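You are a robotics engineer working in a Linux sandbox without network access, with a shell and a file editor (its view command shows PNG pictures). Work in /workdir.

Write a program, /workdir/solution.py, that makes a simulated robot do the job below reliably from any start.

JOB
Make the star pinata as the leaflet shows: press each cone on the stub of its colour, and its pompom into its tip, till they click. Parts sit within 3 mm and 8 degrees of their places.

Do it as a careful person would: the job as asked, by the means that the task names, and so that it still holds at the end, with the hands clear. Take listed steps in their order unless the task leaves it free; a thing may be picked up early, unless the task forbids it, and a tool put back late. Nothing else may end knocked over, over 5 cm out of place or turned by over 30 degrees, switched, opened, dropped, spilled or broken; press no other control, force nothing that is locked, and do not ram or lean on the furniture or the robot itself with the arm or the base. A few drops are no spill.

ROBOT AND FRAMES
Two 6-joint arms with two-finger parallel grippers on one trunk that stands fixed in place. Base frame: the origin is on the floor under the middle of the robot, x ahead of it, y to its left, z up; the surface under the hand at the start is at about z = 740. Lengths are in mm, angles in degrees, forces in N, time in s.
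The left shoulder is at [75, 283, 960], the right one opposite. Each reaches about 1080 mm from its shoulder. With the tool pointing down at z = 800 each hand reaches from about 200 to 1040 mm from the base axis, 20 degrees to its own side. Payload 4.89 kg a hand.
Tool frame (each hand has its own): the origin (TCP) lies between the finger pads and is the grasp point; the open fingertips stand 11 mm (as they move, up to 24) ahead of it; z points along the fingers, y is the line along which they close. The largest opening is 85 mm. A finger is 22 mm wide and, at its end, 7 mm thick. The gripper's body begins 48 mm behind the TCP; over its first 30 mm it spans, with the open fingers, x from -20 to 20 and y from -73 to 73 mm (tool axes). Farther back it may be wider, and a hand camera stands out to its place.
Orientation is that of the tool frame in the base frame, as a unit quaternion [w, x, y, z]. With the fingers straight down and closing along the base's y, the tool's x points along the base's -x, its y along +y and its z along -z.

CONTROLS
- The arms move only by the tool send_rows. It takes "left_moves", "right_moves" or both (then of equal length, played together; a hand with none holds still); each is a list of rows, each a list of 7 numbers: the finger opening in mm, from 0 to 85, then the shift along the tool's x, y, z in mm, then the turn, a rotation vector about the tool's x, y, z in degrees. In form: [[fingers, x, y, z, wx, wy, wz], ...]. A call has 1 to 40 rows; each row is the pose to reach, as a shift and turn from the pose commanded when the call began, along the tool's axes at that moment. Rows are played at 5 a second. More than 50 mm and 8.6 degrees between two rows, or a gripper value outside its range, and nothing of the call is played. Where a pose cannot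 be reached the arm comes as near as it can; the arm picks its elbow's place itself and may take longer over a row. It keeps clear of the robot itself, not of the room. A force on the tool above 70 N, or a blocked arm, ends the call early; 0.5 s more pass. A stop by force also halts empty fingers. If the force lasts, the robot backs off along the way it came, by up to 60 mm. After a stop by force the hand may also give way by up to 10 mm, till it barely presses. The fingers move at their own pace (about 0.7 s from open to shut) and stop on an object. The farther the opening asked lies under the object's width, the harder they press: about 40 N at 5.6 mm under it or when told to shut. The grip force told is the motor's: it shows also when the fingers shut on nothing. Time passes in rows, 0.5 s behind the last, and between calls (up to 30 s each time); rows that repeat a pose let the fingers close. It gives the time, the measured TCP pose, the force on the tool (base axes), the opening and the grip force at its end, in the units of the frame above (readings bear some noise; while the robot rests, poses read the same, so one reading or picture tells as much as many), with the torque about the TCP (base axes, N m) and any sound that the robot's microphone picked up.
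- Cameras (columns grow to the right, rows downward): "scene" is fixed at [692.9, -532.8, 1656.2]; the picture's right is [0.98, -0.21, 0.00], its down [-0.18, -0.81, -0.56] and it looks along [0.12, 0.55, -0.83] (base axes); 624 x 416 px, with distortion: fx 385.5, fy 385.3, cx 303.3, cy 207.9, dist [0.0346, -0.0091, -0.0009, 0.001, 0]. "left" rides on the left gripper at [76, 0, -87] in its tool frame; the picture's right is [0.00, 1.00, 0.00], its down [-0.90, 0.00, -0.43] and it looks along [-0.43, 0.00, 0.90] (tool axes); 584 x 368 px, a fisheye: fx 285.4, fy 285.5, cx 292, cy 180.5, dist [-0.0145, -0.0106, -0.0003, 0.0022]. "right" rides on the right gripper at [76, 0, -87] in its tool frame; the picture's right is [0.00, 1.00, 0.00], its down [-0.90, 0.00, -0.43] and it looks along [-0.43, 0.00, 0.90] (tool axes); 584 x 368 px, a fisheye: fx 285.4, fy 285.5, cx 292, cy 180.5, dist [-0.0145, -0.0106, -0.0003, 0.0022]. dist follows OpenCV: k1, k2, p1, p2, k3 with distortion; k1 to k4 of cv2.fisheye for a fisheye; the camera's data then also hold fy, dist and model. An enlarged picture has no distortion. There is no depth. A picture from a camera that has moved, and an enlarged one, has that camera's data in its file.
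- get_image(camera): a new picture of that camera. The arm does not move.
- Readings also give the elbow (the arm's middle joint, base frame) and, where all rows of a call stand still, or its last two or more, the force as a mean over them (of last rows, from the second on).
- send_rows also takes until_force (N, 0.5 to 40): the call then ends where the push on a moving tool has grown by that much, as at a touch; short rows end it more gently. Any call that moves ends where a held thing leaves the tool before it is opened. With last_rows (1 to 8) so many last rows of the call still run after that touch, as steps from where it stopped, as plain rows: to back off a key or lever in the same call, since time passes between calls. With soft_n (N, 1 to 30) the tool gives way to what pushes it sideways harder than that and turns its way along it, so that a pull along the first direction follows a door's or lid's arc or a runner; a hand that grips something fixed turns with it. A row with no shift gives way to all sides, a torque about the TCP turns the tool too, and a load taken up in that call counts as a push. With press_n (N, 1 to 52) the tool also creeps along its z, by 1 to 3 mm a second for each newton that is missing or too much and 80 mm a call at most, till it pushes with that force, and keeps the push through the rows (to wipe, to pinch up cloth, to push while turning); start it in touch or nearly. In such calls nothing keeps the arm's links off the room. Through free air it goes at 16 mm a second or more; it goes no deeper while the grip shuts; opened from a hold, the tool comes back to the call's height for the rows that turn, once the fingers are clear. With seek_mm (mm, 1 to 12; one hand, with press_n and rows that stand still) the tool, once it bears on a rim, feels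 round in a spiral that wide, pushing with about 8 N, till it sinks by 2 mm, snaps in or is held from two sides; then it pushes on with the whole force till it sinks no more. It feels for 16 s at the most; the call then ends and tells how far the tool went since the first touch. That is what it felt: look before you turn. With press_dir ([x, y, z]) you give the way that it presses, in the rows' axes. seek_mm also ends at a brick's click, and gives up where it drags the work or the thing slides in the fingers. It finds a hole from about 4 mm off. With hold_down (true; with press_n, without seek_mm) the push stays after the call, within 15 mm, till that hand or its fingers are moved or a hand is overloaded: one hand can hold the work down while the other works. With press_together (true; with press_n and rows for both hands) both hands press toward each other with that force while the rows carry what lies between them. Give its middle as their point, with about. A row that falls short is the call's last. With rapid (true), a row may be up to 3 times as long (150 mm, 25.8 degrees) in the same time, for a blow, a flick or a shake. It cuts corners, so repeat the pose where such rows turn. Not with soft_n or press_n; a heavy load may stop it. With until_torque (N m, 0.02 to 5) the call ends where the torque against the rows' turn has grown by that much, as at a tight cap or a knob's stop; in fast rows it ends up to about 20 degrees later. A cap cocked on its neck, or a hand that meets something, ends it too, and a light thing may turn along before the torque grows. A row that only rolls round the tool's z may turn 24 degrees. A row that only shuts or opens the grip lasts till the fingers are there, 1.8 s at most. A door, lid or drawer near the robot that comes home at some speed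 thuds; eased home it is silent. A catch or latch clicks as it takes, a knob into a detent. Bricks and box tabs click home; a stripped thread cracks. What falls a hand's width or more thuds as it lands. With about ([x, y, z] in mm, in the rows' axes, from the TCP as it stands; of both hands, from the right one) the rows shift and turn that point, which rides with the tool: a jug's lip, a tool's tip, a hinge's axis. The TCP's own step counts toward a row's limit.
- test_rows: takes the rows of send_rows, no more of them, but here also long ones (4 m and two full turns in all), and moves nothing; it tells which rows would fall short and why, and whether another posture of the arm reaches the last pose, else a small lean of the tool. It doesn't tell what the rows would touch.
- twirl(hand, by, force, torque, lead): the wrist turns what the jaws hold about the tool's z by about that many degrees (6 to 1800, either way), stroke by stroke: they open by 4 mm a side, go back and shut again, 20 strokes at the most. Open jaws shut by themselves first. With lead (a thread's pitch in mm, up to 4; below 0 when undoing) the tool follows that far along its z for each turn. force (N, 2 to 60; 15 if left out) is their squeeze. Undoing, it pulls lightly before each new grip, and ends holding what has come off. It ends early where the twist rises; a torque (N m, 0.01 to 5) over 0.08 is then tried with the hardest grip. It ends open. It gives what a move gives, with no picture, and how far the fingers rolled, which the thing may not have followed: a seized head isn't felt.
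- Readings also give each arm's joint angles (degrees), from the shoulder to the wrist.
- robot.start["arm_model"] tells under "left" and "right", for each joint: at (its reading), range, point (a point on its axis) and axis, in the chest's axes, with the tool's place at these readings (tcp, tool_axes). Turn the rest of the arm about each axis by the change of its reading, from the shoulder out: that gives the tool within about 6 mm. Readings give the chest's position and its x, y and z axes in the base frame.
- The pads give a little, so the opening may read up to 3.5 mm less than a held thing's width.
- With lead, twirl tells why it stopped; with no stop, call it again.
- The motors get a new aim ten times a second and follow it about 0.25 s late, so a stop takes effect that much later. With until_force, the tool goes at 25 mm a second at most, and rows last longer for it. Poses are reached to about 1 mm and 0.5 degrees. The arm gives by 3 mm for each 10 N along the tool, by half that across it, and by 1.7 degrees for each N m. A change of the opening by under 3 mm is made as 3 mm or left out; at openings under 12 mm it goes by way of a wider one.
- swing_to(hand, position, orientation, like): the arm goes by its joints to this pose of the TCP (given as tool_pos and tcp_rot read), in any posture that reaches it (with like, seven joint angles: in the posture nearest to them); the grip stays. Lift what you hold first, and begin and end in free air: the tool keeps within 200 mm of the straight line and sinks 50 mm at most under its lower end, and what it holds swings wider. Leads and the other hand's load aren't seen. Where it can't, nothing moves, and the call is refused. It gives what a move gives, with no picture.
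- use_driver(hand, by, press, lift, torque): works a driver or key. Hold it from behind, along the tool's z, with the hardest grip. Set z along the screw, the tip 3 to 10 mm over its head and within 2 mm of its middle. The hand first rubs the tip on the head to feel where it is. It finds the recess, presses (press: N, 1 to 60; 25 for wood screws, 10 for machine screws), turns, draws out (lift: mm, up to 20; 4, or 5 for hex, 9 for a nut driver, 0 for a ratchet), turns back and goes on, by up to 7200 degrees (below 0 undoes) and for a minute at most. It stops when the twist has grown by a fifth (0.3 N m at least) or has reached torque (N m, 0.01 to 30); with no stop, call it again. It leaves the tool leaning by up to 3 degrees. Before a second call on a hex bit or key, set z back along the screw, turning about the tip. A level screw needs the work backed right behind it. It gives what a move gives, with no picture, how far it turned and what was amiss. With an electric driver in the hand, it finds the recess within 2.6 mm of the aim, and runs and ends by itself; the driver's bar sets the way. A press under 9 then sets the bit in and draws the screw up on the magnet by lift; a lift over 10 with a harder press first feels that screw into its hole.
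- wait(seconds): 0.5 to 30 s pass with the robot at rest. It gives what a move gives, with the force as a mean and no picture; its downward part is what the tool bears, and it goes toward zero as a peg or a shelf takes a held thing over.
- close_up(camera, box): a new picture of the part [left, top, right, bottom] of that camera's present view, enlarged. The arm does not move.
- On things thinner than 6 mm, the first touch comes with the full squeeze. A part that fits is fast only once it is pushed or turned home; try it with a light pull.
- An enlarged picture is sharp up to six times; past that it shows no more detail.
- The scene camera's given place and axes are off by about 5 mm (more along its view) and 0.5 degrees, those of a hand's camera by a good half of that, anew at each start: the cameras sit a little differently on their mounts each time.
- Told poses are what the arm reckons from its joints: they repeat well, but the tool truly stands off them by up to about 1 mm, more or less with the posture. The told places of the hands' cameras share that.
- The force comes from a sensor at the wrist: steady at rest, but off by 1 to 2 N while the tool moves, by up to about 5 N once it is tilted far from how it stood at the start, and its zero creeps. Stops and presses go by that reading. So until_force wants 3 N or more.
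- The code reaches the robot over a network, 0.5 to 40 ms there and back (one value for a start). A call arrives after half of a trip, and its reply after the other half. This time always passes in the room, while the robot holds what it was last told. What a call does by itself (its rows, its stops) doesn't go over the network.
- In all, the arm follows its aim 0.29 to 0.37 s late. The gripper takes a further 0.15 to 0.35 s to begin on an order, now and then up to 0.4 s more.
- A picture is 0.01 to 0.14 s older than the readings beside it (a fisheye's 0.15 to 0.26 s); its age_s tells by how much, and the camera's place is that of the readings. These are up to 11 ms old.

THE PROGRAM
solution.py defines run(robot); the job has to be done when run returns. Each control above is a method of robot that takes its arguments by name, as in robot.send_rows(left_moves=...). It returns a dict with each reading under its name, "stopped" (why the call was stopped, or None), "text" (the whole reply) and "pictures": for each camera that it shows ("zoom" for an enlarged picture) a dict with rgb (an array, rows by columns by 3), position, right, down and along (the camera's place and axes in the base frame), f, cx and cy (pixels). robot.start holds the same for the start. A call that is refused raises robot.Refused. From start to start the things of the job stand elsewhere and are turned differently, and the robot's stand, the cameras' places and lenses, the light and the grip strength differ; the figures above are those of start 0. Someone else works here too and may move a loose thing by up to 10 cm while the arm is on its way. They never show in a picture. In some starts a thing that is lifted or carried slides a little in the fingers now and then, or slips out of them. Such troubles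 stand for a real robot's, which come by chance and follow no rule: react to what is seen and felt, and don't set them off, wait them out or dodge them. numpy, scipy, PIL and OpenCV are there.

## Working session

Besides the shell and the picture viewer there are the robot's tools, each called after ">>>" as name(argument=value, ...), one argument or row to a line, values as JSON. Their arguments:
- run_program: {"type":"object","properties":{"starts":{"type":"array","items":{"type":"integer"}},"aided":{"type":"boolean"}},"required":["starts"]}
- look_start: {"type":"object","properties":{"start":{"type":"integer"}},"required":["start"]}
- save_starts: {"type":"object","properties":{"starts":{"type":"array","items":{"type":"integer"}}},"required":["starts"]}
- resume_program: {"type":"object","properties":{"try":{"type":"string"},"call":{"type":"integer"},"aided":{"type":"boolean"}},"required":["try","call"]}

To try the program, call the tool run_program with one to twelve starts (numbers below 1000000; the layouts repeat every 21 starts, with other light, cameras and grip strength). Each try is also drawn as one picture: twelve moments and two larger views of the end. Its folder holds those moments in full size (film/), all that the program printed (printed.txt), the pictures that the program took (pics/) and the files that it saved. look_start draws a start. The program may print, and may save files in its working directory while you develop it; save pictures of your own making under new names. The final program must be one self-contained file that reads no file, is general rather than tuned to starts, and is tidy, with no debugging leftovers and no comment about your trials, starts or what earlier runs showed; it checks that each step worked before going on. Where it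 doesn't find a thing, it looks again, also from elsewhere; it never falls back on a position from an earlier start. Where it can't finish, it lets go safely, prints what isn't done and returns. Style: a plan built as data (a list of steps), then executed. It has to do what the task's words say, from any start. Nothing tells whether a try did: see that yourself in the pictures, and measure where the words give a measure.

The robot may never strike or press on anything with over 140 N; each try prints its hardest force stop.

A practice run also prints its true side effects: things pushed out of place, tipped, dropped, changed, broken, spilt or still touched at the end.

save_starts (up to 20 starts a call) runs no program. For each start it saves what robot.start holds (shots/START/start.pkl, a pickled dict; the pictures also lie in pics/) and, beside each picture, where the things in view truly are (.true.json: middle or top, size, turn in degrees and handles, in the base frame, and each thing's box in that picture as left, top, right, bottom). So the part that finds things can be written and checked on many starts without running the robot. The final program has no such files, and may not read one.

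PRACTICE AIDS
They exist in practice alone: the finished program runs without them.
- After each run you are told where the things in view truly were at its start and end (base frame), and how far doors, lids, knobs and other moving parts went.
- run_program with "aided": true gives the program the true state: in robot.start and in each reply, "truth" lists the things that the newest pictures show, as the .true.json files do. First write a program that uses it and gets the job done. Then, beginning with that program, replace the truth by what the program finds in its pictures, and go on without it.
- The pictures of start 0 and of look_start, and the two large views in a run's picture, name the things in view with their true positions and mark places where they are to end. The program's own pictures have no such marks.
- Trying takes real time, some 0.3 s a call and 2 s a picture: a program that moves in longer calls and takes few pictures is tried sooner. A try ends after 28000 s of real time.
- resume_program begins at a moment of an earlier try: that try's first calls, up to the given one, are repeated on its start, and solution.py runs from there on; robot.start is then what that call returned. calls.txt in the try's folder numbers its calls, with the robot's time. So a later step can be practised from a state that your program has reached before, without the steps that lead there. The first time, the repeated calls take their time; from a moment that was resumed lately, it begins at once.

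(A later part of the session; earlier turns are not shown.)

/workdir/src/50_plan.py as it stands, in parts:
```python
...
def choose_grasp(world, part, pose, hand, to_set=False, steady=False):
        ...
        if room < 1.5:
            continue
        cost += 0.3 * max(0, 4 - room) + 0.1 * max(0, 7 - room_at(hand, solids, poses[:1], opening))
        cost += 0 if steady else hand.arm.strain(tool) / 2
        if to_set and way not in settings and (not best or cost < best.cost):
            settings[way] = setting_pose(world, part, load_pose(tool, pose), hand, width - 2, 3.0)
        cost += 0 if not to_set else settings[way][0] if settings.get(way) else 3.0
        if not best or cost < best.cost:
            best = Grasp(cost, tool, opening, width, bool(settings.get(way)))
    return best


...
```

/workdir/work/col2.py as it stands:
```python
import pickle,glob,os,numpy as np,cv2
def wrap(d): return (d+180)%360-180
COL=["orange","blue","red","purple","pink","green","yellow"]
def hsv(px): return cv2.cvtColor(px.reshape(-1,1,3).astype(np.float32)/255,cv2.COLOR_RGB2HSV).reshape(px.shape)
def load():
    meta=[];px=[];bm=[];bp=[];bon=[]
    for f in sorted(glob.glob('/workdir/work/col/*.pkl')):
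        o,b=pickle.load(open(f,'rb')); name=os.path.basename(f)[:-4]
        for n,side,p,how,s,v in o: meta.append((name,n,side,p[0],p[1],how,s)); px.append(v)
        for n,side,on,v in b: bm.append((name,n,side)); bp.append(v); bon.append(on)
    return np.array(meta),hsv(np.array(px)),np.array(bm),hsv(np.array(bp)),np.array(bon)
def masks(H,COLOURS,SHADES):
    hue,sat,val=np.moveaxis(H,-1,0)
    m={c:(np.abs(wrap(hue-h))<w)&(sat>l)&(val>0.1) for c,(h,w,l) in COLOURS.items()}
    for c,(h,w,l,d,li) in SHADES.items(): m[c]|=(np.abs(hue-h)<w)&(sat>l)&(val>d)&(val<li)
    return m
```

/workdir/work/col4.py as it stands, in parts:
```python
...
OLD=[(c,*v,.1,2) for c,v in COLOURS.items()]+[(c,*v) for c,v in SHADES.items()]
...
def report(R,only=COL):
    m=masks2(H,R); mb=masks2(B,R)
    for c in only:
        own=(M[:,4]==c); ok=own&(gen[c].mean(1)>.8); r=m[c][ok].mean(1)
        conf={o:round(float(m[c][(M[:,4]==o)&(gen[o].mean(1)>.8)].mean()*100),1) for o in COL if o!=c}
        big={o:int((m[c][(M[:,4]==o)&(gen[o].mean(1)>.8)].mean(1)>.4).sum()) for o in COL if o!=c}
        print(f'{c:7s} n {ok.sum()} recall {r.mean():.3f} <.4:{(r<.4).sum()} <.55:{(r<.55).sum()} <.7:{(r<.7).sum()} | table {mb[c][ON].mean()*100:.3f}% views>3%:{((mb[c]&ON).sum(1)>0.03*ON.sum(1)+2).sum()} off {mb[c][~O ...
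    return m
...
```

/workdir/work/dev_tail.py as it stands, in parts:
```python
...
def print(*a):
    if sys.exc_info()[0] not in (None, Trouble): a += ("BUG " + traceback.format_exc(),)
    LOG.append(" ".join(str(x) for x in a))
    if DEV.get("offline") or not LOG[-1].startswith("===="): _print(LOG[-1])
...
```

```bash
cd /workdir && cat > work/col5.py <<'EOF'
__name__='x'; exec(open('/workdir/work/col4.py').read())
for extra,c in [([],'purple'),([('purple',285,20,.35,.1,.8)],'purple'),([('purple',298,22,.35,.1,.45)],'purple'),([('purple',298,22,.35,.1,.45),('purple',285,20,.32,.1,.8)],'purple'),([('purple',295,20,.35,.1,.6)],'purple'),([('purple',298,24,.4,.1,.5)],'purple'),
                ([],'pink'),([('pink',345,7,.55,.1,.55)],'pink'),([('pink',345,9,.6,.1,.5)],'pink'),([('pink',345,8,.65,.1,.5)],'pink'),([('pink',345,10,.65,.1,.45)],'pink'),([('pink',345,5,.42,.1,.8)],'pink'),
                ([],'blue'),([('blue',235,18,.3,.12,.35)],'blue'),([('blue',230,20,.3,.12,.7)],'blue'),([('blue',230,22,.33,.1,.4)],'blue')]:
    print(extra); report(OLD+extra,[c])
EOF
python work/col5.py
```

```text
[]
purple  n 6477 recall 0.938 <.4:44 <.55:87 <.7:187 | table 0.009% views>3%:10 off 0.21% | {}
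[('purple', 285, 20, 0.35, 0.1, 0.8)]
purple  n 6477 recall 0.959 <.4:8 <.55:19 <.7:42 | table 0.010% views>3%:11 off 0.22% | {}
[('purple', 298, 22, 0.35, 0.1, 0.45)]
purple  n 6477 recall 0.967 <.4:0 <.55:3 <.7:9 | table 0.013% views>3%:16 off 0.24% | {}
[('purple', 298, 22, 0.35, 0.1, 0.45), ('purple', 285, 20, 0.32, 0.1, 0.8)]
purple  n 6477 recall 0.968 <.4:0 <.55:3 <.7:9 | table 0.013% views>3%:16 off 0.24% | {}
[('purple', 295, 20, 0.35, 0.1, 0.6)]
purple  n 6477 recall 0.966 <.4:2 <.55:8 <.7:14 | table 0.012% views>3%:14 off 0.23% | {}
[('purple', 298, 24, 0.4, 0.1, 0.5)]
purple  n 6477 recall 0.966 <.4:0 <.55:0 <.7:9 | table 0.014% views>3%:17 off 0.24% | {}
[]
pink    n 6156 recall 0.955 <.4:18 <.55:50 <.7:114 | table 0.026% views>3%:29 off 2.44% | {'red': (0.5, 1), 'purple': (0.5, 10)}
[('pink', 345, 7, 0.55, 0.1, 0.55)]
pink    n 6156 recall 0.969 <.4:1 <.55:4 <.7:35 | table 0.026% views>3%:29 off 2.54% | {'red': (0.8, 5), 'purple': (0.5, 10)}
[('pink', 345, 9, 0.6, 0.1, 0.5)]
pink    n 6156 recall 0.969 <.4:1 <.55:5 <.7:27 | table 0.027% views>3%:29 off 2.53% | {'red': (1.1, 8), 'purple': (0.5, 10)}
[('pink', 345, 8, 0.65, 0.1, 0.5)]
pink    n 6156 recall 0.967 <.4:1 <.55:5 <.7:35 | table 0.026% views>3%:29 off 2.50% | {'red': (0.7, 5), 'purple': (0.5, 10)}
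[('pink', 345, 10, 0.65, 0.1, 0.45)]
pink    n 6156 recall 0.966 <.4:1 <.55:9 <.7:40 | table 0.027% views>3%:30 off 2.50% | {'red': (1.0, 7), 'purple': (0.5, 10)}
[('pink', 345, 5, 0.42, 0.1, 0.8)]
pink    n 6156 recall 0.969 <.4:1 <.55:11 <.7:47 | table 0.026% views>3%:29 off 2.64% | {'red': (0.9, 3), 'purple': (0.5, 10)}
[]
blue    n 5733 recall 0.971 <.4:3 <.55:5 <.7:13 | table 0.004% views>3%:5 off 1.05% | {}
[('blue', 235, 18, 0.3, 0.12, 0.35)]
blue    n 5733 recall 0.976 <.4:0 <.55:1 <.7:3 | table 0.004% views>3%:5 off 1.11% | {'purple': (0.2, 0)}
[('blue', 230, 20, 0.3, 0.12, 0.7)]
blue    n 5733 recall 0.979 <.4:0 <.55:0 <.7:4 | table 0.004% views>3%:5 off 1.22% | {'purple': (0.2, 0)}
[('blue', 230, 22, 0.33, 0.1, 0.4)]
blue    n 5733 recall 0.976 <.4:0 <.55:1 <.7:4 | table 0.004% views>3%:5 off 1.11% | {'purple': (0.2, 0)}
```

```bash
cd /workdir && cat > work/margins.py <<'EOF'
import re,glob,numpy as np,collections
cal=[];pot=[];chk=[];meas=[];loc=[];msgs=collections.Counter()
for f in sorted(glob.glob('runs/03[3-9]_start*/log.txt')+glob.glob('runs/04*_start*/log.txt')):
    L=open(f).read().split('\n'); name=f.split('/')[1]
    for i,l in enumerate(L):
        if l.startswith('calibrate'):
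            s=[]
            for x in L[i+1:i+60]:
                if '= calibrate' in x or '= notice' in x or not x.startswith(' '): break
                m=re.search(r'= pot_likeness (\S+)',x)
                if m: s.append(float(m[1]))
            cal.append((min(s),round(np.mean(s),3),len(s),name))
        if '= locate_pot' in l:
            s=[]
            for x in L[i-1::-1]:
                m=re.search(r'= pot_likeness (\S+)',x)
                if not m: break
                s.append(float(m[1]))
            if s: pot.append((max(s),name,i))
        if '= fit_joint' in l:
            m=re.search(r'like \((\S+)\)',L[i+1]); chk.append((float(m[1]) if m[1]!='None' else 0,name,i,next(x for x in L[i::-1] if x.startswith('check'))))
        if '= measure' in l: meas.append(('unseen' in l,name,i))
        m=re.match(r'(fit|station|survey|calibrate|inspect)[\w ]*: (.*)',l)
        if m: msgs[re.sub(r'orange|blue|red|purple|pink|green|yellow','*',m[2])]+=1
print('cal',sorted(cal)[:6],sorted(cal,key=lambda c:c[1])[:4]); print('pot',len(pot),sorted(pot)[:10]); print('check',len(chk),*sorted(chk)[:12],sep='\n  '); print('unseen',len(meas),[m[1:] for m in meas if m[0]]); print(*msgs.most_common(),sep='\n')
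EOF
python work/margins.py
```

```text
Traceback (most recent call last):
  File "/workdir/work/margins.py", line 12, in <module>
    cal.append((min(s),round(np.mean(s),3),len(s),name))
                ~~~^^^
ValueError: min() iterable argument is empty
```

```bash
cd /workdir && sed -i 's/^            cal.append/            if s: cal.append/' work/margins.py && python work/margins.py
```

```text
cal [(0.88, np.float64(0.939), 8, '033_start40'), (0.89, np.float64(0.938), 8, '033_start40'), (0.89, np.float64(0.955), 8, '034_start37'), (0.9, np.float64(0.944), 8, '034_start47'), (0.9, np.float64(0.956), 8, '033_start21'), (0.9, np.float64(0.956), 8, '034_start61')] [(0.89, np.float64(0.938), 8, '033_start40'), (0.88, np.float64(0.939), 8, '033_start40'), (0.9, np.float64(0.944), 8, '034_start47'), (0.94, np.float64(0.949), 8, '034_start39')]
pot 1069 [(0.88, '037_start48', 875), (0.89, '033_start28', 802), (0.89, '033_start28', 936), (0.89, '034_start39', 803), (0.89, '034_start39', 842), (0.89, '034_start39', 879), (0.89, '037_start48', 574), (0.89, '037_start48', 791), (0.9, '033_start21', 1120), (0.9, '033_start28', 870)]
check
  459
  (0.53, '037_start48', 550, 'check (cone, yellow) left')
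  (0.58, '033_start23', 430, 'check (cone, purple) left')
  (0.64, '037_start65', 1386, 'check (pompom, yellow) right')
  (0.66, '034_start39', 1131, 'check (pompom, yellow) right')
  (0.67, '033_start28', 1069, 'check (pompom, yellow) right')
  (0.67, '033_start33', 1012, 'check (pompom, yellow) right')
  (0.69, '034_start61', 1103, 'check (pompom, yellow) right')
  (0.69, '037_start68', 1237, 'check (pompom, yellow) right')
  (0.7, '034_start27', 1105, 'check (pompom, yellow) right')
  (0.7, '034_start39', 578, 'check (cone, yellow) left')
  (0.7, '037_start49', 1237, 'check (pompom, yellow) right')
  (0.71, '033_start23', 1042, 'check (pompom, yellow) right')
unseen 837 [('034_start39', 839)]
('the * pompom lies badly in the fingers', 19)
('the pot is out of reach', 10)
('the * cone is not where it was', 9)
('the * cone slipped out of the fingers', 8)
('the * pompom does not line up', 5)
('the left hand was stopped on its way', 4)
('the * cone lies badly in the fingers', 2)
('the fingers did not get round the * pompom', 2)
('the * pompom slipped out of the fingers', 2)
('the left hand finds no clear way', 1)
('the views of the pot do not agree', 1)
('the fingers did not shut on the pot', 1)
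```

```bash
cd /workdir && for s in 65 68 45 49 55 60; do echo "--- $s"; grep -nE "^fit |take \(pompom|= measure|put_down|= locate " runs/037_start$s/log.txt | awk '/pompom/ || /put_down/' | grep -B5 -E ":fit " | sed -E 's/\| pot.*//; s/Grasp\(cost//; s/  +/ /g' | cut -c1-250; done | head -120
```

```text
--- 65
808: take (pompom, purple) right 4.9 <[ 910.1 -347.6 772.3] z az 90.3 tilt 179.8 x az -179.7> open 37 direct False)
812: put_down right right
819: = locate 1/1 views purple pompom mid [ 874.4 -436.5 749.1] az -63 tilt 65 [truth #447 [ 875. -436. 749.] tilt 66 yaw 138.0] like (0.90) (0.4s)
823: = locate 2/2 views purple pompom mid [ 874.5 -435.9 748.6] az -64 tilt 61 [truth #449 [ 875. -436. 749.] tilt 66 yaw 138.0] like (0.89, 0.87) (0.7s)
826: take (pompom, purple) right 0.9 <[ 876.4 -439.8 770.4] z az -64.0 tilt 174.7 x az 116.0> open 37 direct True)
833:fit pompom purple: the purple pompom slipped out of the fingers
857: = locate 1/1 views purple pompom mid [ 720.4 -298.5 771.2] az 62 tilt 66 [truth #466 [ 721. -297. 771.] tilt 66 yaw 116.0] like (0.86) (0.4s)
861: = locate 2/2 views purple pompom mid [ 720.2 -298.5 770.8] az 65 tilt 62 [truth #468 [ 721. -297. 771.] tilt 66 yaw 116.0] like (0.86, 0.84) (0.7s)
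864: take (pompom, purple) right 0.8 <[ 722.3 -294.1 792.5] z az 65.0 tilt 176.0 x az -115.0> open 37 direct True)
876: = measure seat [ 1.1 -0.5 30.8] lean 23.9 peg [ 0.9 -11.6 5.9] moved [-0.5 -1.2 2.5] 23.6 | purple pompom mid [ 721.4 -117.3 909.8] az -127 tilt 67 [truth #477 [ 721. -118. 910.] tilt 69 yaw -60.0] 
877:fit pompom purple: the purple pompom lies badly in the fingers
880: put_down right right
907: = locate 1/1 views purple pompom mid [ 871.2 -438.2 749.6] az -36 tilt 69 [truth #493 [ 873. -439. 749.] tilt 67 yaw 38.0] like (0.82) (0.4s)
911: = locate 2/2 views purple pompom mid [ 871.7 -438.3 748.9] az -38 tilt 64 [truth #495 [ 873. -439. 749.] tilt 67 yaw 38.0] like (0.82, 0.84) (0.7s)
914: take (pompom, purple) right 0.8 <[ 876. -441.7 770.5] z az -38.1 tilt 177.8 x az 141.9> open 37 direct True)
925: = measure seat [ 1.3 -0.6 32. ] lean 22.0 peg [ 1.1 -10.7 6.7] moved [ 0.3 -1.5 1.8] 22.4 | purple pompom mid [ 720.7 -117.9 910.5] az -125 tilt 66 [truth #503 [ 720. -118. 911.] tilt 69 yaw -40.0] 
926:fit pompom purple: the purple pompom lies badly in the fingers
--
1063: = measure seat [ 0.8 0.7 20.2] lean 2.2 peg [-0.2 0.3 -7. ] moved [-0.4 0.5 1.3] 2.7 | pink pompom mid [ 718.7 -107.9 905.2] az -102 tilt 63 [truth #581 [ 718. -108. 906.] tilt 61 yaw 52.0] 
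1106: = locate 1/1 views green pompom mid [ 753.6 -392.7 748.9] az 156 tilt 61 [truth #606 [ 754. -393. 750.] tilt 66 yaw -25.0] like (0.96) (0.3s)
1111: = locate 2/2 views green pompom mid [ 754.3 -392.9 748.9] az 154 tilt 66 [truth #609 [ 754. -393. 750.] tilt 66 yaw -25.0] like (0.96, 0.88) (0.8s)
1114: take (pompom, green) right 1.3 <[ 748.6 -390.2 767.2] z az 154.4 tilt 179.7 x az -25.6> open 37 direct True)
1126: = measure seat [ 1.7 -1.8 28.4] lean 24.8 peg [ 0.9 -13.2 3.7] moved [1.3 0.9 0.8] 24.7 | green pompom mid [ 720.8 -117.9 908.7] az -128 tilt 66 [truth #618 [ 720. -119. 910.] tilt 67 yaw 87.0] 
1127:fit pompom green: the green pompom lies badly in the fingers
--
1242: = measure seat [-0.4 1.8 20.4] lean 12.6 peg [ 4.8 4.5 -6.2] moved [ 0.7 -0.2 -0.7] 13.0 | yellow pompom mid [ 747.7 45.4 1005.8] az 46 tilt 13 [truth #683 [ 748. 44. 1007.] tilt 14 yaw -118.0] 
1247: = measure seat [-0.6 -1.2 19.9] lean 4.2 peg [ 0.8 0.2 -7.2] moved [1.1 1.5 0.4] 4.1 | yellow pompom mid [ 748.2 49.1 1005.6] az 62 tilt 4 [truth #686 [ 747. 47. 1006.] tilt 2 yaw -119.0] 
1254: = measure seat [ 1.8 1.2 19.3] lean 15.6 peg [-4.3 -2.9 -6.9] moved [-2.1 -2.6 -0.2] 15.7 | yellow pompom mid [ 747.2 47.1 1005.3] az -128 tilt 16 [truth #690 [ 747. 46. 1006.] tilt 3 yaw -119.0] 
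1259: = measure seat [-0.1 0.5 19.9] lean 10.7 peg [ 4.2 3.3 -6.8] moved [ 0.4 -0.1 -0.5] 10.4 | yellow pompom mid [ 747.3 46.4 1005.4] az 53 tilt 11 [truth #693 [ 748. 47. 1007.] tilt 13 yaw -118.0] 
1264: = measure seat [-1.3 -0.7 20. ] lean 9.2 peg [-4.4 -3.8 -6.9] moved [ 0.8 0.7 -0.3] 8.8 | yellow pompom mid [ 749.4 49.9 1005.7] az -117 tilt 9 [truth #696 [ 748. 48. 1007.] tilt 2 yaw -118.0] 
1265:fit pompom yellow: the yellow pompom does not line up
--
1292: = locate 1/1 views yellow pompom mid [ 734. -412.4 749.3] az -60 tilt 67 [truth #712 [ 735. -413. 749.] tilt 66 yaw 140.0] like (0.90) (0.3s)
1296: = locate 2/2 views yellow pompom mid [ 734.5 -412.5 748.7] az -63 tilt 62 [truth #714 [ 735. -413. 749.] tilt 66 yaw 140.0] like (0.90, 0.87) (0.5s)
1299: take (pompom, yellow) right 1.5 <[ 736.7 -416.8 770.4] z az -63.1 tilt 175.9 x az 116.9> open 37 direct True)
1310: = measure seat [ 1.7 -1.2 28. ] lean 6.2 peg [1.9 1.7 1. ] moved [-0.2 0.9 1.5] 6.3 | yellow pompom mid [ 745.8 48.4 1013.5] az 107 tilt 7 [truth #722 [ 746. 47. 1014.] tilt 6 yaw -105.0] 
1315: = measure seat [-1.2 -0.5 22.3] lean 23.2 peg [-11.9 -0.2 -2.7] moved [0.9 0.2 1.1] 23.1 | yellow pompom mid [ 751.1 49.6 1007. ] az -164 tilt 23 [truth #725 [ 749. 46. 1007.] tilt 19 yaw -105.0] 
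1316:fit pompom yellow: the yellow pompom lies badly in the fingers
--- 68
1043: = measure seat [ 0.9 2.2 21.2] lean 2.6 peg [-0.1 1.5 -6. ] moved [0.2 0.7 0.4] 2.0 | yellow pompom mid [ 749.5 -33.7 1006.6] az -132 tilt 2 [truth #574 [ 749. -35. 1007.] tilt 1 yaw -101.0] 
1048: = measure seat [-2.1 -4.1 20.5] lean 9.5 peg [-5.4 -7.1 -6.3] moved [1.1 4.7 1. ] 9.7 | yellow pompom mid [ 750.6 -25.8 1006. ] az -118 tilt 9 [truth #577 [ 749. -32. 1006.] tilt 3 yaw -101.0] 
1055: = measure seat [ 2.6 2.4 20.2] lean 10.8 peg [ 6.3 5.9 -6.6] moved [-1.7 -5.5 -0.2] 10.4 | yellow pompom mid [ 746.6 -37.8 1005.7] az 61 tilt 11 [truth #581 [ 747. -38. 1007.] tilt 13 yaw -101.0] 
1060: = measure seat [-1.6 0.3 19.6] lean 1.0 peg [-1.1 0.3 -7.6] moved [ 0.3 -0.1 -0.3] 0.6 | yellow pompom mid [ 750.1 -33.4 1005. ] az 9 tilt 1 [truth #584 [ 750. -34. 1006.] tilt 2 yaw -101.0] 
1065: = measure seat [ 0.1 0.1 19.9] lean 0.7 peg [ 0.4 -0. -7.3] moved [0.3 0. 0.1] 0.7 | yellow pompom mid [ 748.4 -33.5 1005.4] az -51 tilt 1 [truth #587 [ 749. -34. 1007.] tilt 2 yaw -101.0] 
1066:fit pompom yellow: the yellow pompom does not line up
1069: put_down right right
1093: = locate 1/1 views yellow pompom mid [ 736. -513.7 749.2] az -67 tilt 66 [truth #603 [ 737. -515. 749.] tilt 66 yaw 134.0] like (0.91) (0.3s)
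1097: = locate 2/2 views yellow pompom mid [ 736.1 -513.3 748.8] az -68 tilt 63 [truth #605 [ 737. -515. 749.] tilt 66 yaw 134.0] like (0.90, 0.88) (0.7s)
1100: take (pompom, yellow) right 1.6 <[ 738. -518.1 770.5] z az -68.3 tilt 176.7 x az 111.7> open 37 direct True)
1111: = measure seat [ 3.5 1.5 29.6] lean 32.2 peg [-11. 0.9 6.5] moved [-0.7 -1.1 1.5] 32.1 | yellow pompom mid [ 749.1 -34.3 1016.1] az -160 tilt 32 [truth #613 [ 749. -37. 1016.] tilt 22 yaw -107.0] 
1112:fit pompom yellow: the yellow pompom lies badly in the fingers
1115: put_down right right
1140: = locate 1/1 views yellow pompom mid [ 734.2 -508.5 749.1] az -72 tilt 64 [truth #630 [ 735. -509. 749.] tilt 66 yaw 130.0] like (0.91) (0.3s)
1144: = locate 2/2 views yellow pompom mid [ 734.5 -508.3 748.7] az -73 tilt 62 [truth #632 [ 735. -509. 749.] tilt 66 yaw 130.0] like (0.91, 0.87) (0.8s)
1147: take (pompom, yellow) right 1.6 <[ 735.9 -512.9 770.4] z az -72.7 tilt 175.8 x az 107.3> open 37 direct True)
1158: = measure seat [-0.2 4.9 31.1] lean 33.1 peg [-14.2 9.7 8.3] moved [-1.9 -2.4 0.7] 33.7 | yellow pompom mid [ 753.6 -37.4 1016.4] az 179 tilt 33 [truth #640 [ 754. -39. 1017.] tilt 26 yaw -112.0] 
1159:fit pompom yellow: the yellow pompom lies badly in the fingers
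--- 45
729: = measure seat [ 0.2 -0.6 19.8] lean 0.4 peg [ 0.2 -0.5 -7.4] moved [0. 0.1 0.2] 0.4 | red pompom mid [ 720.7 -116. 905.1] az -100 tilt 65 [truth #391 [ 721. -118. 905.] tilt 64 yaw -46.0] 
771: = locate 1/1 views purple pompom mid [ 805. -377.9 749. ] az -114 tilt 62 [truth #415 [ 803. -378. 749.] tilt 66 yaw 50.0] like (0.96) (0.3s)
775: = locate 2/2 views purple pompom mid [ 803.7 -377.6 748.9] az -105 tilt 60 [truth #417 [ 803. -378. 749.] tilt 66 yaw 50.0] like (0.96, 0.86) (0.8s)
778: take (pompom, purple) right 0.9 <[ 802.6 -381.8 770.8] z az -105.1 tilt 174.5 x az 74.9> open 37 direct True)
789: = measure seat [ 0.6 -0.3 27.9] lean 24.6 peg [ 1. -11.6 3.1] moved [-1.1 -0. -0. ] 24.5 | purple pompom mid [ 722.2 -125.2 908.2] az -127 tilt 68 [truth #425 [ 723. -126. 909.] tilt 71 yaw 52.0] 
790:fit pompom purple: the purple pompom lies badly in the fingers
--- 49
876: = measure seat [ 0.2 -0.3 19.5] lean 2.1 peg [ 0.3 0.7 -7.6] moved [ 1.3 0.8 -0.4] 2.0 | red pompom mid [677.6 -19. 905.3] az -99 tilt 65 [truth #461 [676. -22. 906.] tilt 66 yaw -40.0] 
924: = locate 1/1 views purple pompom mid [ 711.4 -296.9 748.8] az 157 tilt 60 [truth #487 [ 712. -298. 749.] tilt 66 yaw -50.0] like (0.96) (0.4s)
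929: = locate 2/2 views purple pompom mid [ 711.9 -297.9 749.2] az 149 tilt 68 [truth #490 [ 712. -298. 749.] tilt 66 yaw -50.0] like (0.96, 0.86) (0.8s)
932: take (pompom, purple) right 1.0 <[ 705.6 -294.2 770.3] z az -30.5 tilt 177.7 x az -30.5> open 37 direct True)
944: = measure seat [ 0.7 1.5 29.1] lean 24.2 peg [-0. 12.6 4.3] moved [-1.4 0.6 1. ] 23.8 | purple pompom mid [671.3 -27.2 908.2] az -74 tilt 66 [truth #499 [672. -28. 910.] tilt 63 yaw 54.0] 
945:fit pompom purple: the purple pompom lies badly in the fingers
--- 55
624: = measure seat [ 0.2 -0.7 19.9] lean 0.4 peg [ 0.1 -0.6 -7.3] moved [-0. -0.5 0.1] 0.2 | orange pompom mid [713. -64.3 904. ] az -100 tilt 64 [truth #334 [714. -67. 905.] tilt 63 yaw 62.0] 
669: = locate 1/1 views blue pompom mid [ 882.9 -325.7 749.3] az -91 tilt 66 [truth #360 [ 884. -326. 749.] tilt 66 yaw -158.0] like (0.96) (0.4s)
673: = locate 2/2 views blue pompom mid [ 882.8 -325.7 749.4] az -91 tilt 66 [truth #362 [ 884. -326. 749.] tilt 66 yaw -158.0] like (0.95, 0.78) (0.9s)
676: take (pompom, blue) right 0.6 <[ 882.6 -332. 770.8] z az -91.4 tilt 179.8 x az 88.6> open 37 direct True)
687: = measure seat [ 0.1 0.4 28.7] lean 26.3 peg [ 1.3 12.4 4.4] moved [-1.3 3.2 0.3] 25.9 | blue pompom mid [702.3 -69.5 908.5] az -73 tilt 70 [truth #370 [704. -71. 910.] tilt 69 yaw -155.0] 
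688:fit pompom blue: the blue pompom lies badly in the fingers
--
917: = locate 1/1 views pink pompom mid [ 668.2 -272. 749.4] az 45 tilt 67 [truth #499 [ 670. -271. 749.] tilt 66 yaw -155.0] like (0.88) (0.3s)
921: = locate 2/2 views pink pompom mid [ 669.1 -271.7 748.7] az 46 tilt 62 [truth #501 [ 670. -271. 749.] tilt 66 yaw -155.0] like (0.89, 0.89) (0.7s)
924: take (pompom, pink) right 1.5 <[ 672.6 -268. 767.4] z az 46.4 tilt 176.0 x az -133.6> open 37 direct True)
935: = measure seat [-1.9 1.9 30.5] lean 6.3 peg [0.3 3.8 3.5] moved [-2. -0. -0.] 5.9 | pink pompom mid [699.9 -64.2 907.7] az -96 tilt 70 [truth #509 [701. -67. 908.] tilt 69 yaw 46.0] 
940: = measure seat [ 1.4 0.7 19.9] lean 20.5 peg [ 0.6 10.2 -5.6] moved [-0.2 0.5 0.7] 20.4 | pink pompom mid [701.1 -54.1 905.4] az -78 tilt 65 [truth #512 [703. -56. 906.] tilt 66 yaw 55.0] 
941:fit pompom pink: the pink pompom lies badly in the fingers
--- 60
613: = measure seat [-0.1 0.3 19.8] lean 0.1 peg [-0.2 0.2 -7.4] moved [-0.1 0.1 0.7] 0.1 | orange pompom mid [733.8 -67.2 904.1] az -92 tilt 65 [truth #323 [733. -69. 905.] tilt 64 yaw 84.0] 
661: = locate 1/1 views blue pompom mid [ 915.6 -229.1 748.9] az 0 tilt 62 [truth #350 [ 917. -229. 749.] tilt 66 yaw -113.0] like (0.86) (0.4s)
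665: = locate 2/2 views blue pompom mid [ 915.3 -228.9 748.9] az 1 tilt 64 [truth #352 [ 917. -229. 749.] tilt 66 yaw -113.0] like (0.86, 0.85) (1.0s)
668: take (pompom, blue) right 0.7 <[ 920.7 -228.9 770.5] z az 0.8 tilt 177.6 x az -179.2> open 37 direct True)
679: = measure seat [ 1.3 0.3 28.9] lean 21.1 peg [ 2.1 10. 3.6] moved [-0.8 -1.1 1.3] 21.1 | blue pompom mid [705.1 -72.9 909.4] az -78 tilt 68 [truth #360 [705. -74. 910.] tilt 67 yaw 158.0] 
680:fit pompom blue: the blue pompom lies badly in the fingers
```

```bash
cd /workdir && ls && wc -l src/*.py && cat src/10_head.py
```

```text
build.sh
pics
runs
shots
solution.py
src
src_031
src_032
src_033
src_034
src_035
start0
work
   232 src/10_head.py
   356 src/20_space.py
   225 src/30_view.py
   382 src/40_find.py
   411 src/50_plan.py
   564 src/60_work.py
  2170 total
"""Builds the star pinata.

For each part, the hand on its side is the worker and the other one the helper. The helper
turns the pot by its top till the part's joint faces the worker. The worker takes the part,
lines it up under both hands' cameras and slides it on. Then the helper backs the pot at the
opposite spike, and both push till the part clicks.  Lengths are in mm, angles in degrees.
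"""
import copy
import itertools
import math
from collections import namedtuple

import cv2
import numpy as np
from scipy.optimize import least_squares
from scipy.spatial.transform import Rotation

# The leaflet's steps, in its order.
PLAN = [
    ("survey",),
    ("calibrate",),
    ("station", "cone"),
    ("fit", "cone", "orange"),
    ("fit", "cone", "blue"),
    ("fit", "cone", "green"),
    ("fit", "cone", "red"),
    ("fit", "cone", "purple"),
    ("fit", "cone", "pink"),
    ("fit", "cone", "yellow"),
    ("station", "pompom"),
    ("fit", "pompom", "orange"),
    ("fit", "pompom", "blue"),
    ("fit", "pompom", "red"),
    ("fit", "pompom", "purple"),
    ("fit", "pompom", "pink"),
    ("fit", "pompom", "green"),
    ("fit", "pompom", "yellow"),
    ("inspect",),
]

# Hue, its tolerance and the least saturation of each colour.
COLOURS = {
    "orange": (21, 11, 0.64),
    "blue": (224, 17, 0.38),
    "red": (1, 13.5, 0.54),
    "purple": (271, 21, 0.32),
    "pink": (-29, 16, 0.42),
    "green": (124, 46, 0.30),
    "yellow": (48, 12, 0.56),
}
# Likewise in the shade, where the table's light tints them, with the range of brightness.
SHADES = {
    "yellow": (32, 6, 0.74, 0.1, 0.65),
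    "blue": (226, 20, 0.55, 0.04, 0.2),
    "purple": (288, 34, 0.55, 0.04, 0.2),
    "green": (120, 40, 0.5, 0.04, 0.2),
}
RING = ["orange", "blue", "red", "purple", "pink", "green"]  # clockwise from above
TOP = "yellow"

# The kit. Profiles are (place along the axis, radius); a stub's count from the pot's middle.
TABLE = 740.0
POT_HEIGHT, POT_RADIUS, STUB_RISE = 89.3, 55.0, 25.2
FLANGE = [(50.6, 23.4), (58.1, 23.4)]
PLUG = [(58.1, 18.0), (68.6, 18.0), (75.1, 14.1)]
CONE = [(0.0, 22.4), (15.0, 22.2), (91.8, 7.15)]
BAND = (8.9, 18.8)  # where a cone is white
BALL, FRINGE, BALL_FLAT, PEG_END, PEG_RADIUS = 13.5, 15.0, 12.2, 27.2, 2.4
BOARDS = {"cone": (220.0, 9.0), "pompom": (190.0, 22.0)}  # side and thickness
LEAFLET = (420.0, 297.0, 30.0)  # width, height and lean
SEAT = {"cone": FLANGE[1][0], "pompom": FLANGE[1][0] + CONE[-1][0] + BALL_FLAT}
OUTER_END = {"cone": CONE[-1][0], "pompom": BALL}
OVERLAP = {"cone": PLUG[-1][0] - PLUG[0][0], "pompom": PEG_END - BALL_FLAT}

PARTS = [(kind, colour) for kind in ("cone", "pompom") for colour in COLOURS]

# The work.
ATTEMPTS = 8  # at each step
SURVEYS = [[(730, 130), (730, 400)], [(810, 250), (620, 280)], [(650, 0), (660, 580)]]  # places to look down from
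CALIBRATION = [(0, 58, 360, 0), (-40, 50, 250, -50), (0, 42, 230, 0), (40, 55, 280, 60)]  # azimuth, rise, distance, roll
PUSHES = (9, 16, 21, 25, 29, 33, 35, 35)  # forces in N with which a part is pressed, till it clicks
GIVE = 0.38  # how far an arm yields to each newton
SQUEEZE = {"cone": 4.3, "pompom": 10.0}  # how far under a part's width the fingers are sent: card caves in under a full grip
APPROACH, LIFT, RELEASE = 45.0, 40.0, 11.0  # way in to a grasp, way up from it, opening to let go
STANDOFF, CLEAR = 14.0, 40.0  # where a part first stops before its joint, and the helper's fingers behind the pot
VIEWING = 80.0  # opening for a free view
SERVING = 100.0  # azimuth, towards the worker, of the stub that is served

UP = np.array([0.0, 0.0, 1.0])


class Trouble(Exception):
    """A step did not go as planned."""


# ------------------------------------------------------------------ geometry

class Pose(namedtuple("Pose", "p R")):
    """A place and three axes (the columns of R)."""

    @property
    def z(self):
        return self.R[:, 2]

    def apply(self, points):
        return np.asarray(points, float) @ self.R.T + self.p

    def times(self, other):
        return Pose(self.apply(other.p), self.R @ other.R)

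    def inverse(self):
        return Pose(-self.p @ self.R, self.R.T)

    def shifted(self, by):
        return Pose(self.p + by, self.R)

    def backed(self, by):
        return self.shifted(-by * self.z)


def norm(v):
    return math.sqrt(np.dot(v, v))


def unit(v):
    return np.asarray(v, float) / max(norm(v), 1e-9)


def cross(a, b):
    return np.array([a[1] * b[2] - a[2] * b[1], a[2] * b[0] - a[0] * b[2], a[0] * b[1] - a[1] * b[0]])


def wrap(degrees):
    return (degrees + 180.0) % 360.0 - 180.0


def heading(azimuth, rise=0.0):
    a, e = math.radians(azimuth), math.radians(rise)
    return np.array([math.cos(a) * math.cos(e), math.sin(a) * math.cos(e), math.sin(e)])


def azimuth_of(v):
    return math.degrees(math.atan2(v[1], v[0]))


def angle(a, b):
    return math.degrees(math.atan2(norm(cross(a, b)), float(np.dot(a, b))))


def spin(vector):
    """Rotation matrix of a rotation vector in degrees."""
    return cv2.Rodrigues(np.radians(np.asarray(vector, float)))[0]


def spin_of(R):
    return Rotation.from_matrix(R).as_rotvec(degrees=True)


def swing(a, b):
    """Rotation vector of the least turn that takes direction a to b."""
    return unit(cross(a, b)) * angle(a, b)


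def frame(z, x=None):
    """Axes with the given z, and x as near to the given one as can be."""
    z = unit(z)
    if x is None or norm(cross(z, x)) < 1e-4:
        x = np.eye(3)[np.argmin(np.abs(z))]
    x = unit(x - z * np.dot(x, z))
    return np.column_stack([x, cross(z, x), z])


def revolve(profile, count=40):
    turn = np.linspace(0, 2 * np.pi, count, endpoint=False)
    return np.vstack([np.c_[r * np.cos(turn), r * np.sin(turn), np.full(count, s)] for s, r in profile])


def sphere(count):
    """Evenly spread unit vectors."""
    z, turn = np.linspace(-1, 1, 2 * count + 1)[1::2], np.arange(count) * math.pi * (3 - math.sqrt(5))
    return np.c_[np.sqrt(1 - z * z) * np.cos(turn), np.sqrt(1 - z * z) * np.sin(turn), z]


def cone_radius(s):
    return float(np.interp(s, *zip(*CONE)))


def pot_pose(x, y, yaw):
    """The pot stands upright; its x axis points to the first stub of the ring."""
    return Pose(np.array([x, y, TABLE + POT_HEIGHT]), spin([0, 0, yaw]))


def upright(pot):
    """A pot's measured pose, set straight on the table."""
    return pot_pose(pot.p[0], pot.p[1], azimuth_of(pot.R[:, 0]))


def stub_pose(colour, out=0.0):
    """A frame on a stub's axis, in the pot's frame; z points outward."""
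    axis = UP if colour == TOP else heading(-60 * RING.index(colour), STUB_RISE)
    return Pose(axis * out, frame(axis, UP))


BALL_PROFILE = [(FRINGE * math.sin(t), FRINGE * math.cos(t)) for t in np.linspace(-0.95, 1.3, 14)]
PEG_PROFILE = [(-PEG_END, 1.3), (4.0 - PEG_END, PEG_RADIUS), (-BALL_FLAT, PEG_RADIUS)]
DIRECTIONS = sphere(6000)
OUTLINE = {"cone": revolve(CONE), "pompom": revolve(BALL_PROFILE, 28), "ball": sphere(400) * FRINGE}
PEG = revolve(PEG_PROFILE, 20)
STUB = revolve([(s - SEAT["cone"], r) for s, r in FLANGE + PLUG], 20)  # in the frame of its cone
TAKER = {"cone": STUB, "pompom": revolve([(65.0, cone_radius(65.0)), CONE[-1]], 20)}  # what takes a part, likewise
SEAMS = [revolve([(s, cone_radius(s)), (s + way, cone_radius(s + way))]) for s, way in zip(BAND, (-1, 1))]

# A convex piece of a body; or a seam: a ring where the colour ends, followed by a ring on its coloured side.
Piece = namedtuple("Piece", "points colour seam", defaults=[False])


def part_pieces(kind, colour):
    """The pieces of a cone, a pompom or just its ball; a peg has no colour of its own."""
    extras = {"cone": [Piece(seam, colour, True) for seam in SEAMS], "pompom": [Piece(PEG, None)], "ball": []}
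    return [Piece(OUTLINE[kind], colour)] + extras[kind]


def pot_pieces(fitted):
    """The coloured pieces of the pot with the parts that it bears."""
    pieces = []
    for colour in COLOURS:
        pieces.append(Piece(stub_pose(colour).apply(revolve(FLANGE)), colour))
        if ("cone", colour) not in fitted:
            pieces.append(Piece(stub_pose(colour).apply(revolve(PLUG)), colour))
    for kind, colour in fitted:
        pieces.append(Piece(stub_pose(colour, SEAT[kind]).apply(OUTLINE[kind]), colour))
    return pieces
```

```bash
cd /workdir && cat src/30_view.py
```

```text
# ------------------------------------------------------------------ pictures

def camera_pose(picture):
    axes = np.array([picture["right"], picture["down"], picture["along"]], float).T
    return Pose(np.array(picture["position"], float), Rotation.from_matrix(axes).as_matrix())


class View:
    """An enlarged picture with its camera and a colour label for each pixel."""

    def __init__(self, picture, side, mount_error):
        self.side, self.told = side, camera_pose(picture)
        self.f, self.centre = float(picture["f"]), np.array([picture["cx"], picture["cy"]], float)
        self.correct(mount_error)
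        self.rgb = np.asarray(picture["rgb"], np.float32) / 255
        self.hidden = np.zeros(self.rgb.shape[:2], np.uint8)
        self.hands = np.zeros_like(self.hidden)  # where a hand may be
        hue, saturation, value = cv2.split(cv2.cvtColor(cv2.GaussianBlur(self.rgb, (0, 0), 0.8), cv2.COLOR_RGB2HSV))
        masks = {colour: (np.abs(wrap(hue - h)) < width) & (saturation > least) & (value > 0.1)
                 for colour, (h, width, least) in COLOURS.items()}
        for colour, (h, width, least, darkest, lightest) in SHADES.items():
            masks[colour] |= (np.abs(hue - h) < width) & (saturation > least) & (value > darkest) & (value < lightest)
        masks["wood"] = (np.abs(hue - 27) < 16) & (saturation > 0.2) & (value > 0.15) & ~masks["orange"] & ~masks["yellow"]
        masks["white"] = (saturation < 0.2) & (value > 0.8 * np.median(value))
        self.mask = {name: mask.astype(np.uint8) for name, mask in masks.items()}
        drab = ~np.any(list(masks.values()), 0) | (value < 0.18) | masks["wood"] & (value < 0.5 * np.median(value))
        self.drab = cv2.dilate(cv2.erode(drab.astype(np.uint8), np.ones((5, 5))), np.ones((9, 9)))  # what may be a hand

    def correct(self, error):
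        self.camera = self.told.times(Pose(np.array(error[:3], float), spin(error[3:])))

    def project(self, points):
        v = (points - self.camera.p) @ self.camera.R
        return v[..., :2] / np.maximum(v[..., 2:], 5.0) * self.f + self.centre

    def rays(self, pixels):
        pixels = np.asarray(pixels, float)
        v = np.concatenate([(pixels - self.centre) / self.f, np.ones(pixels.shape[:-1] + (1,))], -1)
        return v @ self.camera.R.T / np.linalg.norm(v, axis=-1, keepdims=True)

    def on_level(self, pixels, z):
        rays = self.rays(pixels)
        return self.camera.p + rays * (z - self.camera.p[2]) / np.minimum(rays[..., 2:], -1e-3)

    def scale(self, point):
        """Pixels to the mm at a point."""
        return self.f / max((point - self.camera.p) @ self.camera.z, 5.0)

    def sample(self, image, pixels, outside=0.0):
        grid = np.asarray(pixels, np.float32)
        flat = grid.reshape(-1, grid.shape[-2], 2)
        blocks = [cv2.remap(image, flat[i:i + 30000], None, cv2.INTER_LINEAR, borderValue=[outside] * 3)
                  for i in range(0, len(flat), 30000)]
        return np.concatenate(blocks).reshape(grid.shape[:-1] + image.shape[2:])

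    def sees(self, points):
        pixels = np.atleast_2d(self.project(points))
        return self.sample(self.hidden, pixels, 1) == 0

    def paint(self, points, canvas=None):
        """The filled outline of a convex body."""
        canvas = np.zeros_like(self.hidden) if canvas is None else canvas
        pixels = np.clip(self.project(points), -20000, 20000).astype(np.float32)
        cv2.fillConvexPoly(canvas, np.round(cv2.convexHull(pixels) * 4).astype(np.int32), 1, shift=2)
        return canvas

    def without(self, bodies):
        """The same view with these convex bodies marked as hiding what lies behind them."""
        view = copy.copy(self)
        view.hidden = self.hidden.copy()
        for points in bodies:
            if ((points - self.camera.p) @ self.camera.z).min() > 10:
                self.paint(points, view.hidden)
        return view

    def hide(self, pose, boxes):
        """Marks what a hand covers: the drab pixels within its boxes."""
        corners = [pose.apply(list(itertools.product(*zip(np.subtract(lo, 2), np.add(hi, 2))))) for lo, hi, _ in boxes]
        self.hands |= self.without(corners).hidden
        self.hidden |= self.hands & self.drab

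    def facing(self, ring, least):
        """The sides of a ring that face the camera, as indices of their two ends."""
        outward, sight = ring - ring.mean(0), self.camera.p - ring
        first = np.flatnonzero((outward * sight).sum(1) > least * norm(outward[0]) * norm(sight[0]))
        return first, (first + 1) % len(ring)

    def edges(self, pieces, index, reach):
        """Finds the picture's edges across the outline of one piece.

        Gives for each edge two of the piece's points with the share between them, the
        outline's normal, and the edge's pixel. A piece without a colour takes any edge.
        """
        points, colour, seam = pieces[index]
        pixels = self.project(points)
        if seam:
            hull, follow = self.facing(points[:len(points) // 2], 0.3)
            inner = pixels[hull + len(points) // 2]
        else:
            hull = cv2.convexHull(pixels.astype(np.float32), returnPoints=False)[:, 0]
            follow, inner = np.roll(hull, -1), pixels.mean(0)
        if len(hull) < 3 or np.ptp(pixels, axis=0).max() > 4000:
            return None
        run = pixels[follow] - pixels[hull]
        length = np.maximum(np.linalg.norm(run, axis=1), 1e-6)
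        start = np.r_[0, np.cumsum(length)]
        along = np.arange(0, start[-1], np.clip(start[-1] / 150, 2.5, 8.0))
        k = np.searchsorted(start, along, "right") - 1
        share = (along - start[k]) / length[k]
        spot = pixels[hull[k]] + run[k] * share[:, None]
        normal = np.c_[run[k, 1], -run[k, 0]] / length[k, None]
        normal *= np.sign(((pixels[hull] - inner)[k] * normal).sum(1))[:, None]

        cover = self.hidden.copy()
        for other in pieces[:index] + pieces[index + 1:]:
            if other.colour and colour in (other.colour, None) and not (seam or other.seam):
                self.paint(other.points, cover)
        free = self.sample(cover, spot + 1.5 * normal, 1) == 0
        reach = max(2.0, round(reach * self.scale(points.mean(0))))
        shade = round(3 * self.scale(points.mean(0)))  # a shaded rim may lose its colour this far in
        offset = np.arange(-reach - 4 - shade, reach + 4.1, 0.5)
        line = spot[:, None] + normal[:, None] * offset[None, :, None]
        profile = self.sample(self.rgb, line)
        slope = np.linalg.norm(profile[:, 4:] - profile[:, :-4], axis=2) ** 2
        slope = np.pad(slope, ((0, 0), (2, 2)))
        if colour is None:
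            score = np.sqrt(slope) / (profile.mean((1, 2))[:, None] + 0.05) / 0.12
            nearness = 1 - 0.5 * (offset / reach) ** 2
        else:
            inside = self.sample(self.mask[colour].astype(np.float32), line, 0.5)
            last = np.maximum.accumulate(np.where(inside > 0.9, np.arange(len(offset)), -len(offset)), 1)
            tint = np.take_along_axis(profile, np.maximum(last, 0)[..., None], 1)
            alike = np.linalg.norm(profile - tint, axis=2) < np.minimum(0.1, 0.35 * np.linalg.norm(tint, axis=2))
            inside[alike & (np.arange(len(offset)) - last < 2 * shade)] = 1
            inside[self.sample(self.hidden, line) > 0] = 0.5
            score = cv2.filter2D(inside, -1, np.r_[np.ones(7), 0, -np.ones(7)][None] / 7)
            nearness = 1 - 0.15 * np.abs(offset) / reach
        best = np.argmax((score * nearness)[:, 8 + 2 * shade:-8], 1) + 8 + 2 * shade
        good = free & (score[np.arange(len(best)), best] > 0.75)
        window = best[:, None] + np.arange(-5, 6)
        weight = np.take_along_axis(slope, window, 1)
        weight = np.maximum(weight - 0.3 * weight.max(1, keepdims=True), 0) + 1e-12
        edge = spot + normal * ((weight * offset[window]).sum(1) / weight.sum(1))[:, None]
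        if not good.any():
            return None
        return hull[k][good], follow[k][good], share[good], normal[good], edge[good]


def fit_outlines(views, bodies, place, spread, reaches):
    """Moves bodies till their outlines lie on the pictures' edges.

    bodies are lists of pieces; place(x) gives their poses (and may correct the cameras).
    The result x is held near zero with the given spread; the reaches (mm) narrow the search in turn.
    """
    spread = np.asarray(spread, float)
    x = np.zeros(len(spread))
    for reach in reaches:
        poses, found = place(x), []
        pieces = [piece._replace(points=pose.apply(piece.points)) for pose, body in zip(poses, bodies) for piece in body]
        for b, body in enumerate(bodies):
            for view in views:
                rows = []
                for i, (points, _, _) in enumerate(body, sum(map(len, bodies[:b]))):
                    hit = view.edges(pieces, i, reach)
                    if hit:
                        first, second, share, normal, edge = hit
                        rows.append(np.c_[points[first] + (points[second] - points[first]) * share[:, None],
                                          normal, edge])
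                if rows:
                    rows = np.vstack(rows)
                    found.append((b, view, rows, view.scale(poses[b].apply(rows[:, :3].mean(0)))))

        def residuals(x):
            poses = place(x)
            gaps = [((view.project(poses[b].apply(rows[:, :3])) - rows[:, 5:]) * rows[:, 3:5]).sum(1) / scale
                    for b, view, rows, scale in found]
            gap = np.concatenate(gaps + [np.zeros(0)]) / max(0.25, reach / 4)
            return np.r_[0.5 * np.sign(gap) * np.sqrt(np.log1p(gap ** 2)), x / spread]

        x = least_squares(residuals, x, x_scale=spread, max_nfev=8).x
    return x


def nudged(pose, x):
    """The pose shifted by x[:3] and leant by x[3:5] about its own x and y."""
    return Pose(pose.p + x[:3], pose.R @ spin([x[3], x[4], 0]))


def slid(pot, x):
    """The pot shifted on the table by x[:2] and turned by x[2]."""
    return Pose(pot.p + [x[0], x[1], 0], spin([0, 0, x[2]]) @ pot.R)


def likeness(views, pieces, pose):
    """How well the first piece's colour fills its outline, but for its band, and ends there: 0 to 1; None if unseen."""
    points, colour, scores = pose.apply(pieces[0].points), pieces[0].colour, []
    rings = [pose.apply(piece.points[:len(piece.points) // 2]) for piece in pieces if piece.seam]
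    for view in views:
        if ((points - view.camera.p) @ view.camera.z).min() < 30:
            continue
        hull = cv2.convexHull(view.project(points).astype(np.float32))[:, 0]
        rim = math.ceil(5 * view.scale(points[0]))
        low = np.maximum(np.floor(hull.min(0)).astype(int) - rim, 0)
        high = np.minimum(np.ceil(hull.max(0)).astype(int) + rim + 1, view.hidden.shape[::-1])
        if (high <= low).any():
            continue
        window = np.s_[low[1]:high[1], low[0]:high[0]]
        corners = np.round((hull - low) * 4).astype(np.int32)
        shape = cv2.fillConvexPoly(np.zeros_like(view.hidden[window]), corners, 1, shift=2)
        around = cv2.polylines(shape.copy(), [corners], True, 1, 2 * rim, shift=2) > shape
        for piece in pieces[1:]:
            if piece.colour and not piece.seam:
                around &= view.paint(pose.apply(piece.points))[window] == 0
        band = np.zeros_like(shape)
        if rings:
            first, second = view.facing(rings[0], 0.0)
            lower, upper = np.round((view.project(np.array(rings)) - low) * 4).astype(np.int32)
            cv2.fillPoly(band, list(np.stack([lower[first], lower[second], upper[second], upper[first]], 1)), 1, shift=2)
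        shown, tinted = view.hidden[window] == 0, view.mask[colour][window] > 0
        inside = shown & (shape > 0)
        if inside.sum() > 0.3 * cv2.contourArea(hull):
            scores.append((inside & (tinted ^ (band > 0))).sum() / (inside.sum() + (around & shown & tinted).sum()))
    return float(np.mean(scores)) if scores else None
```

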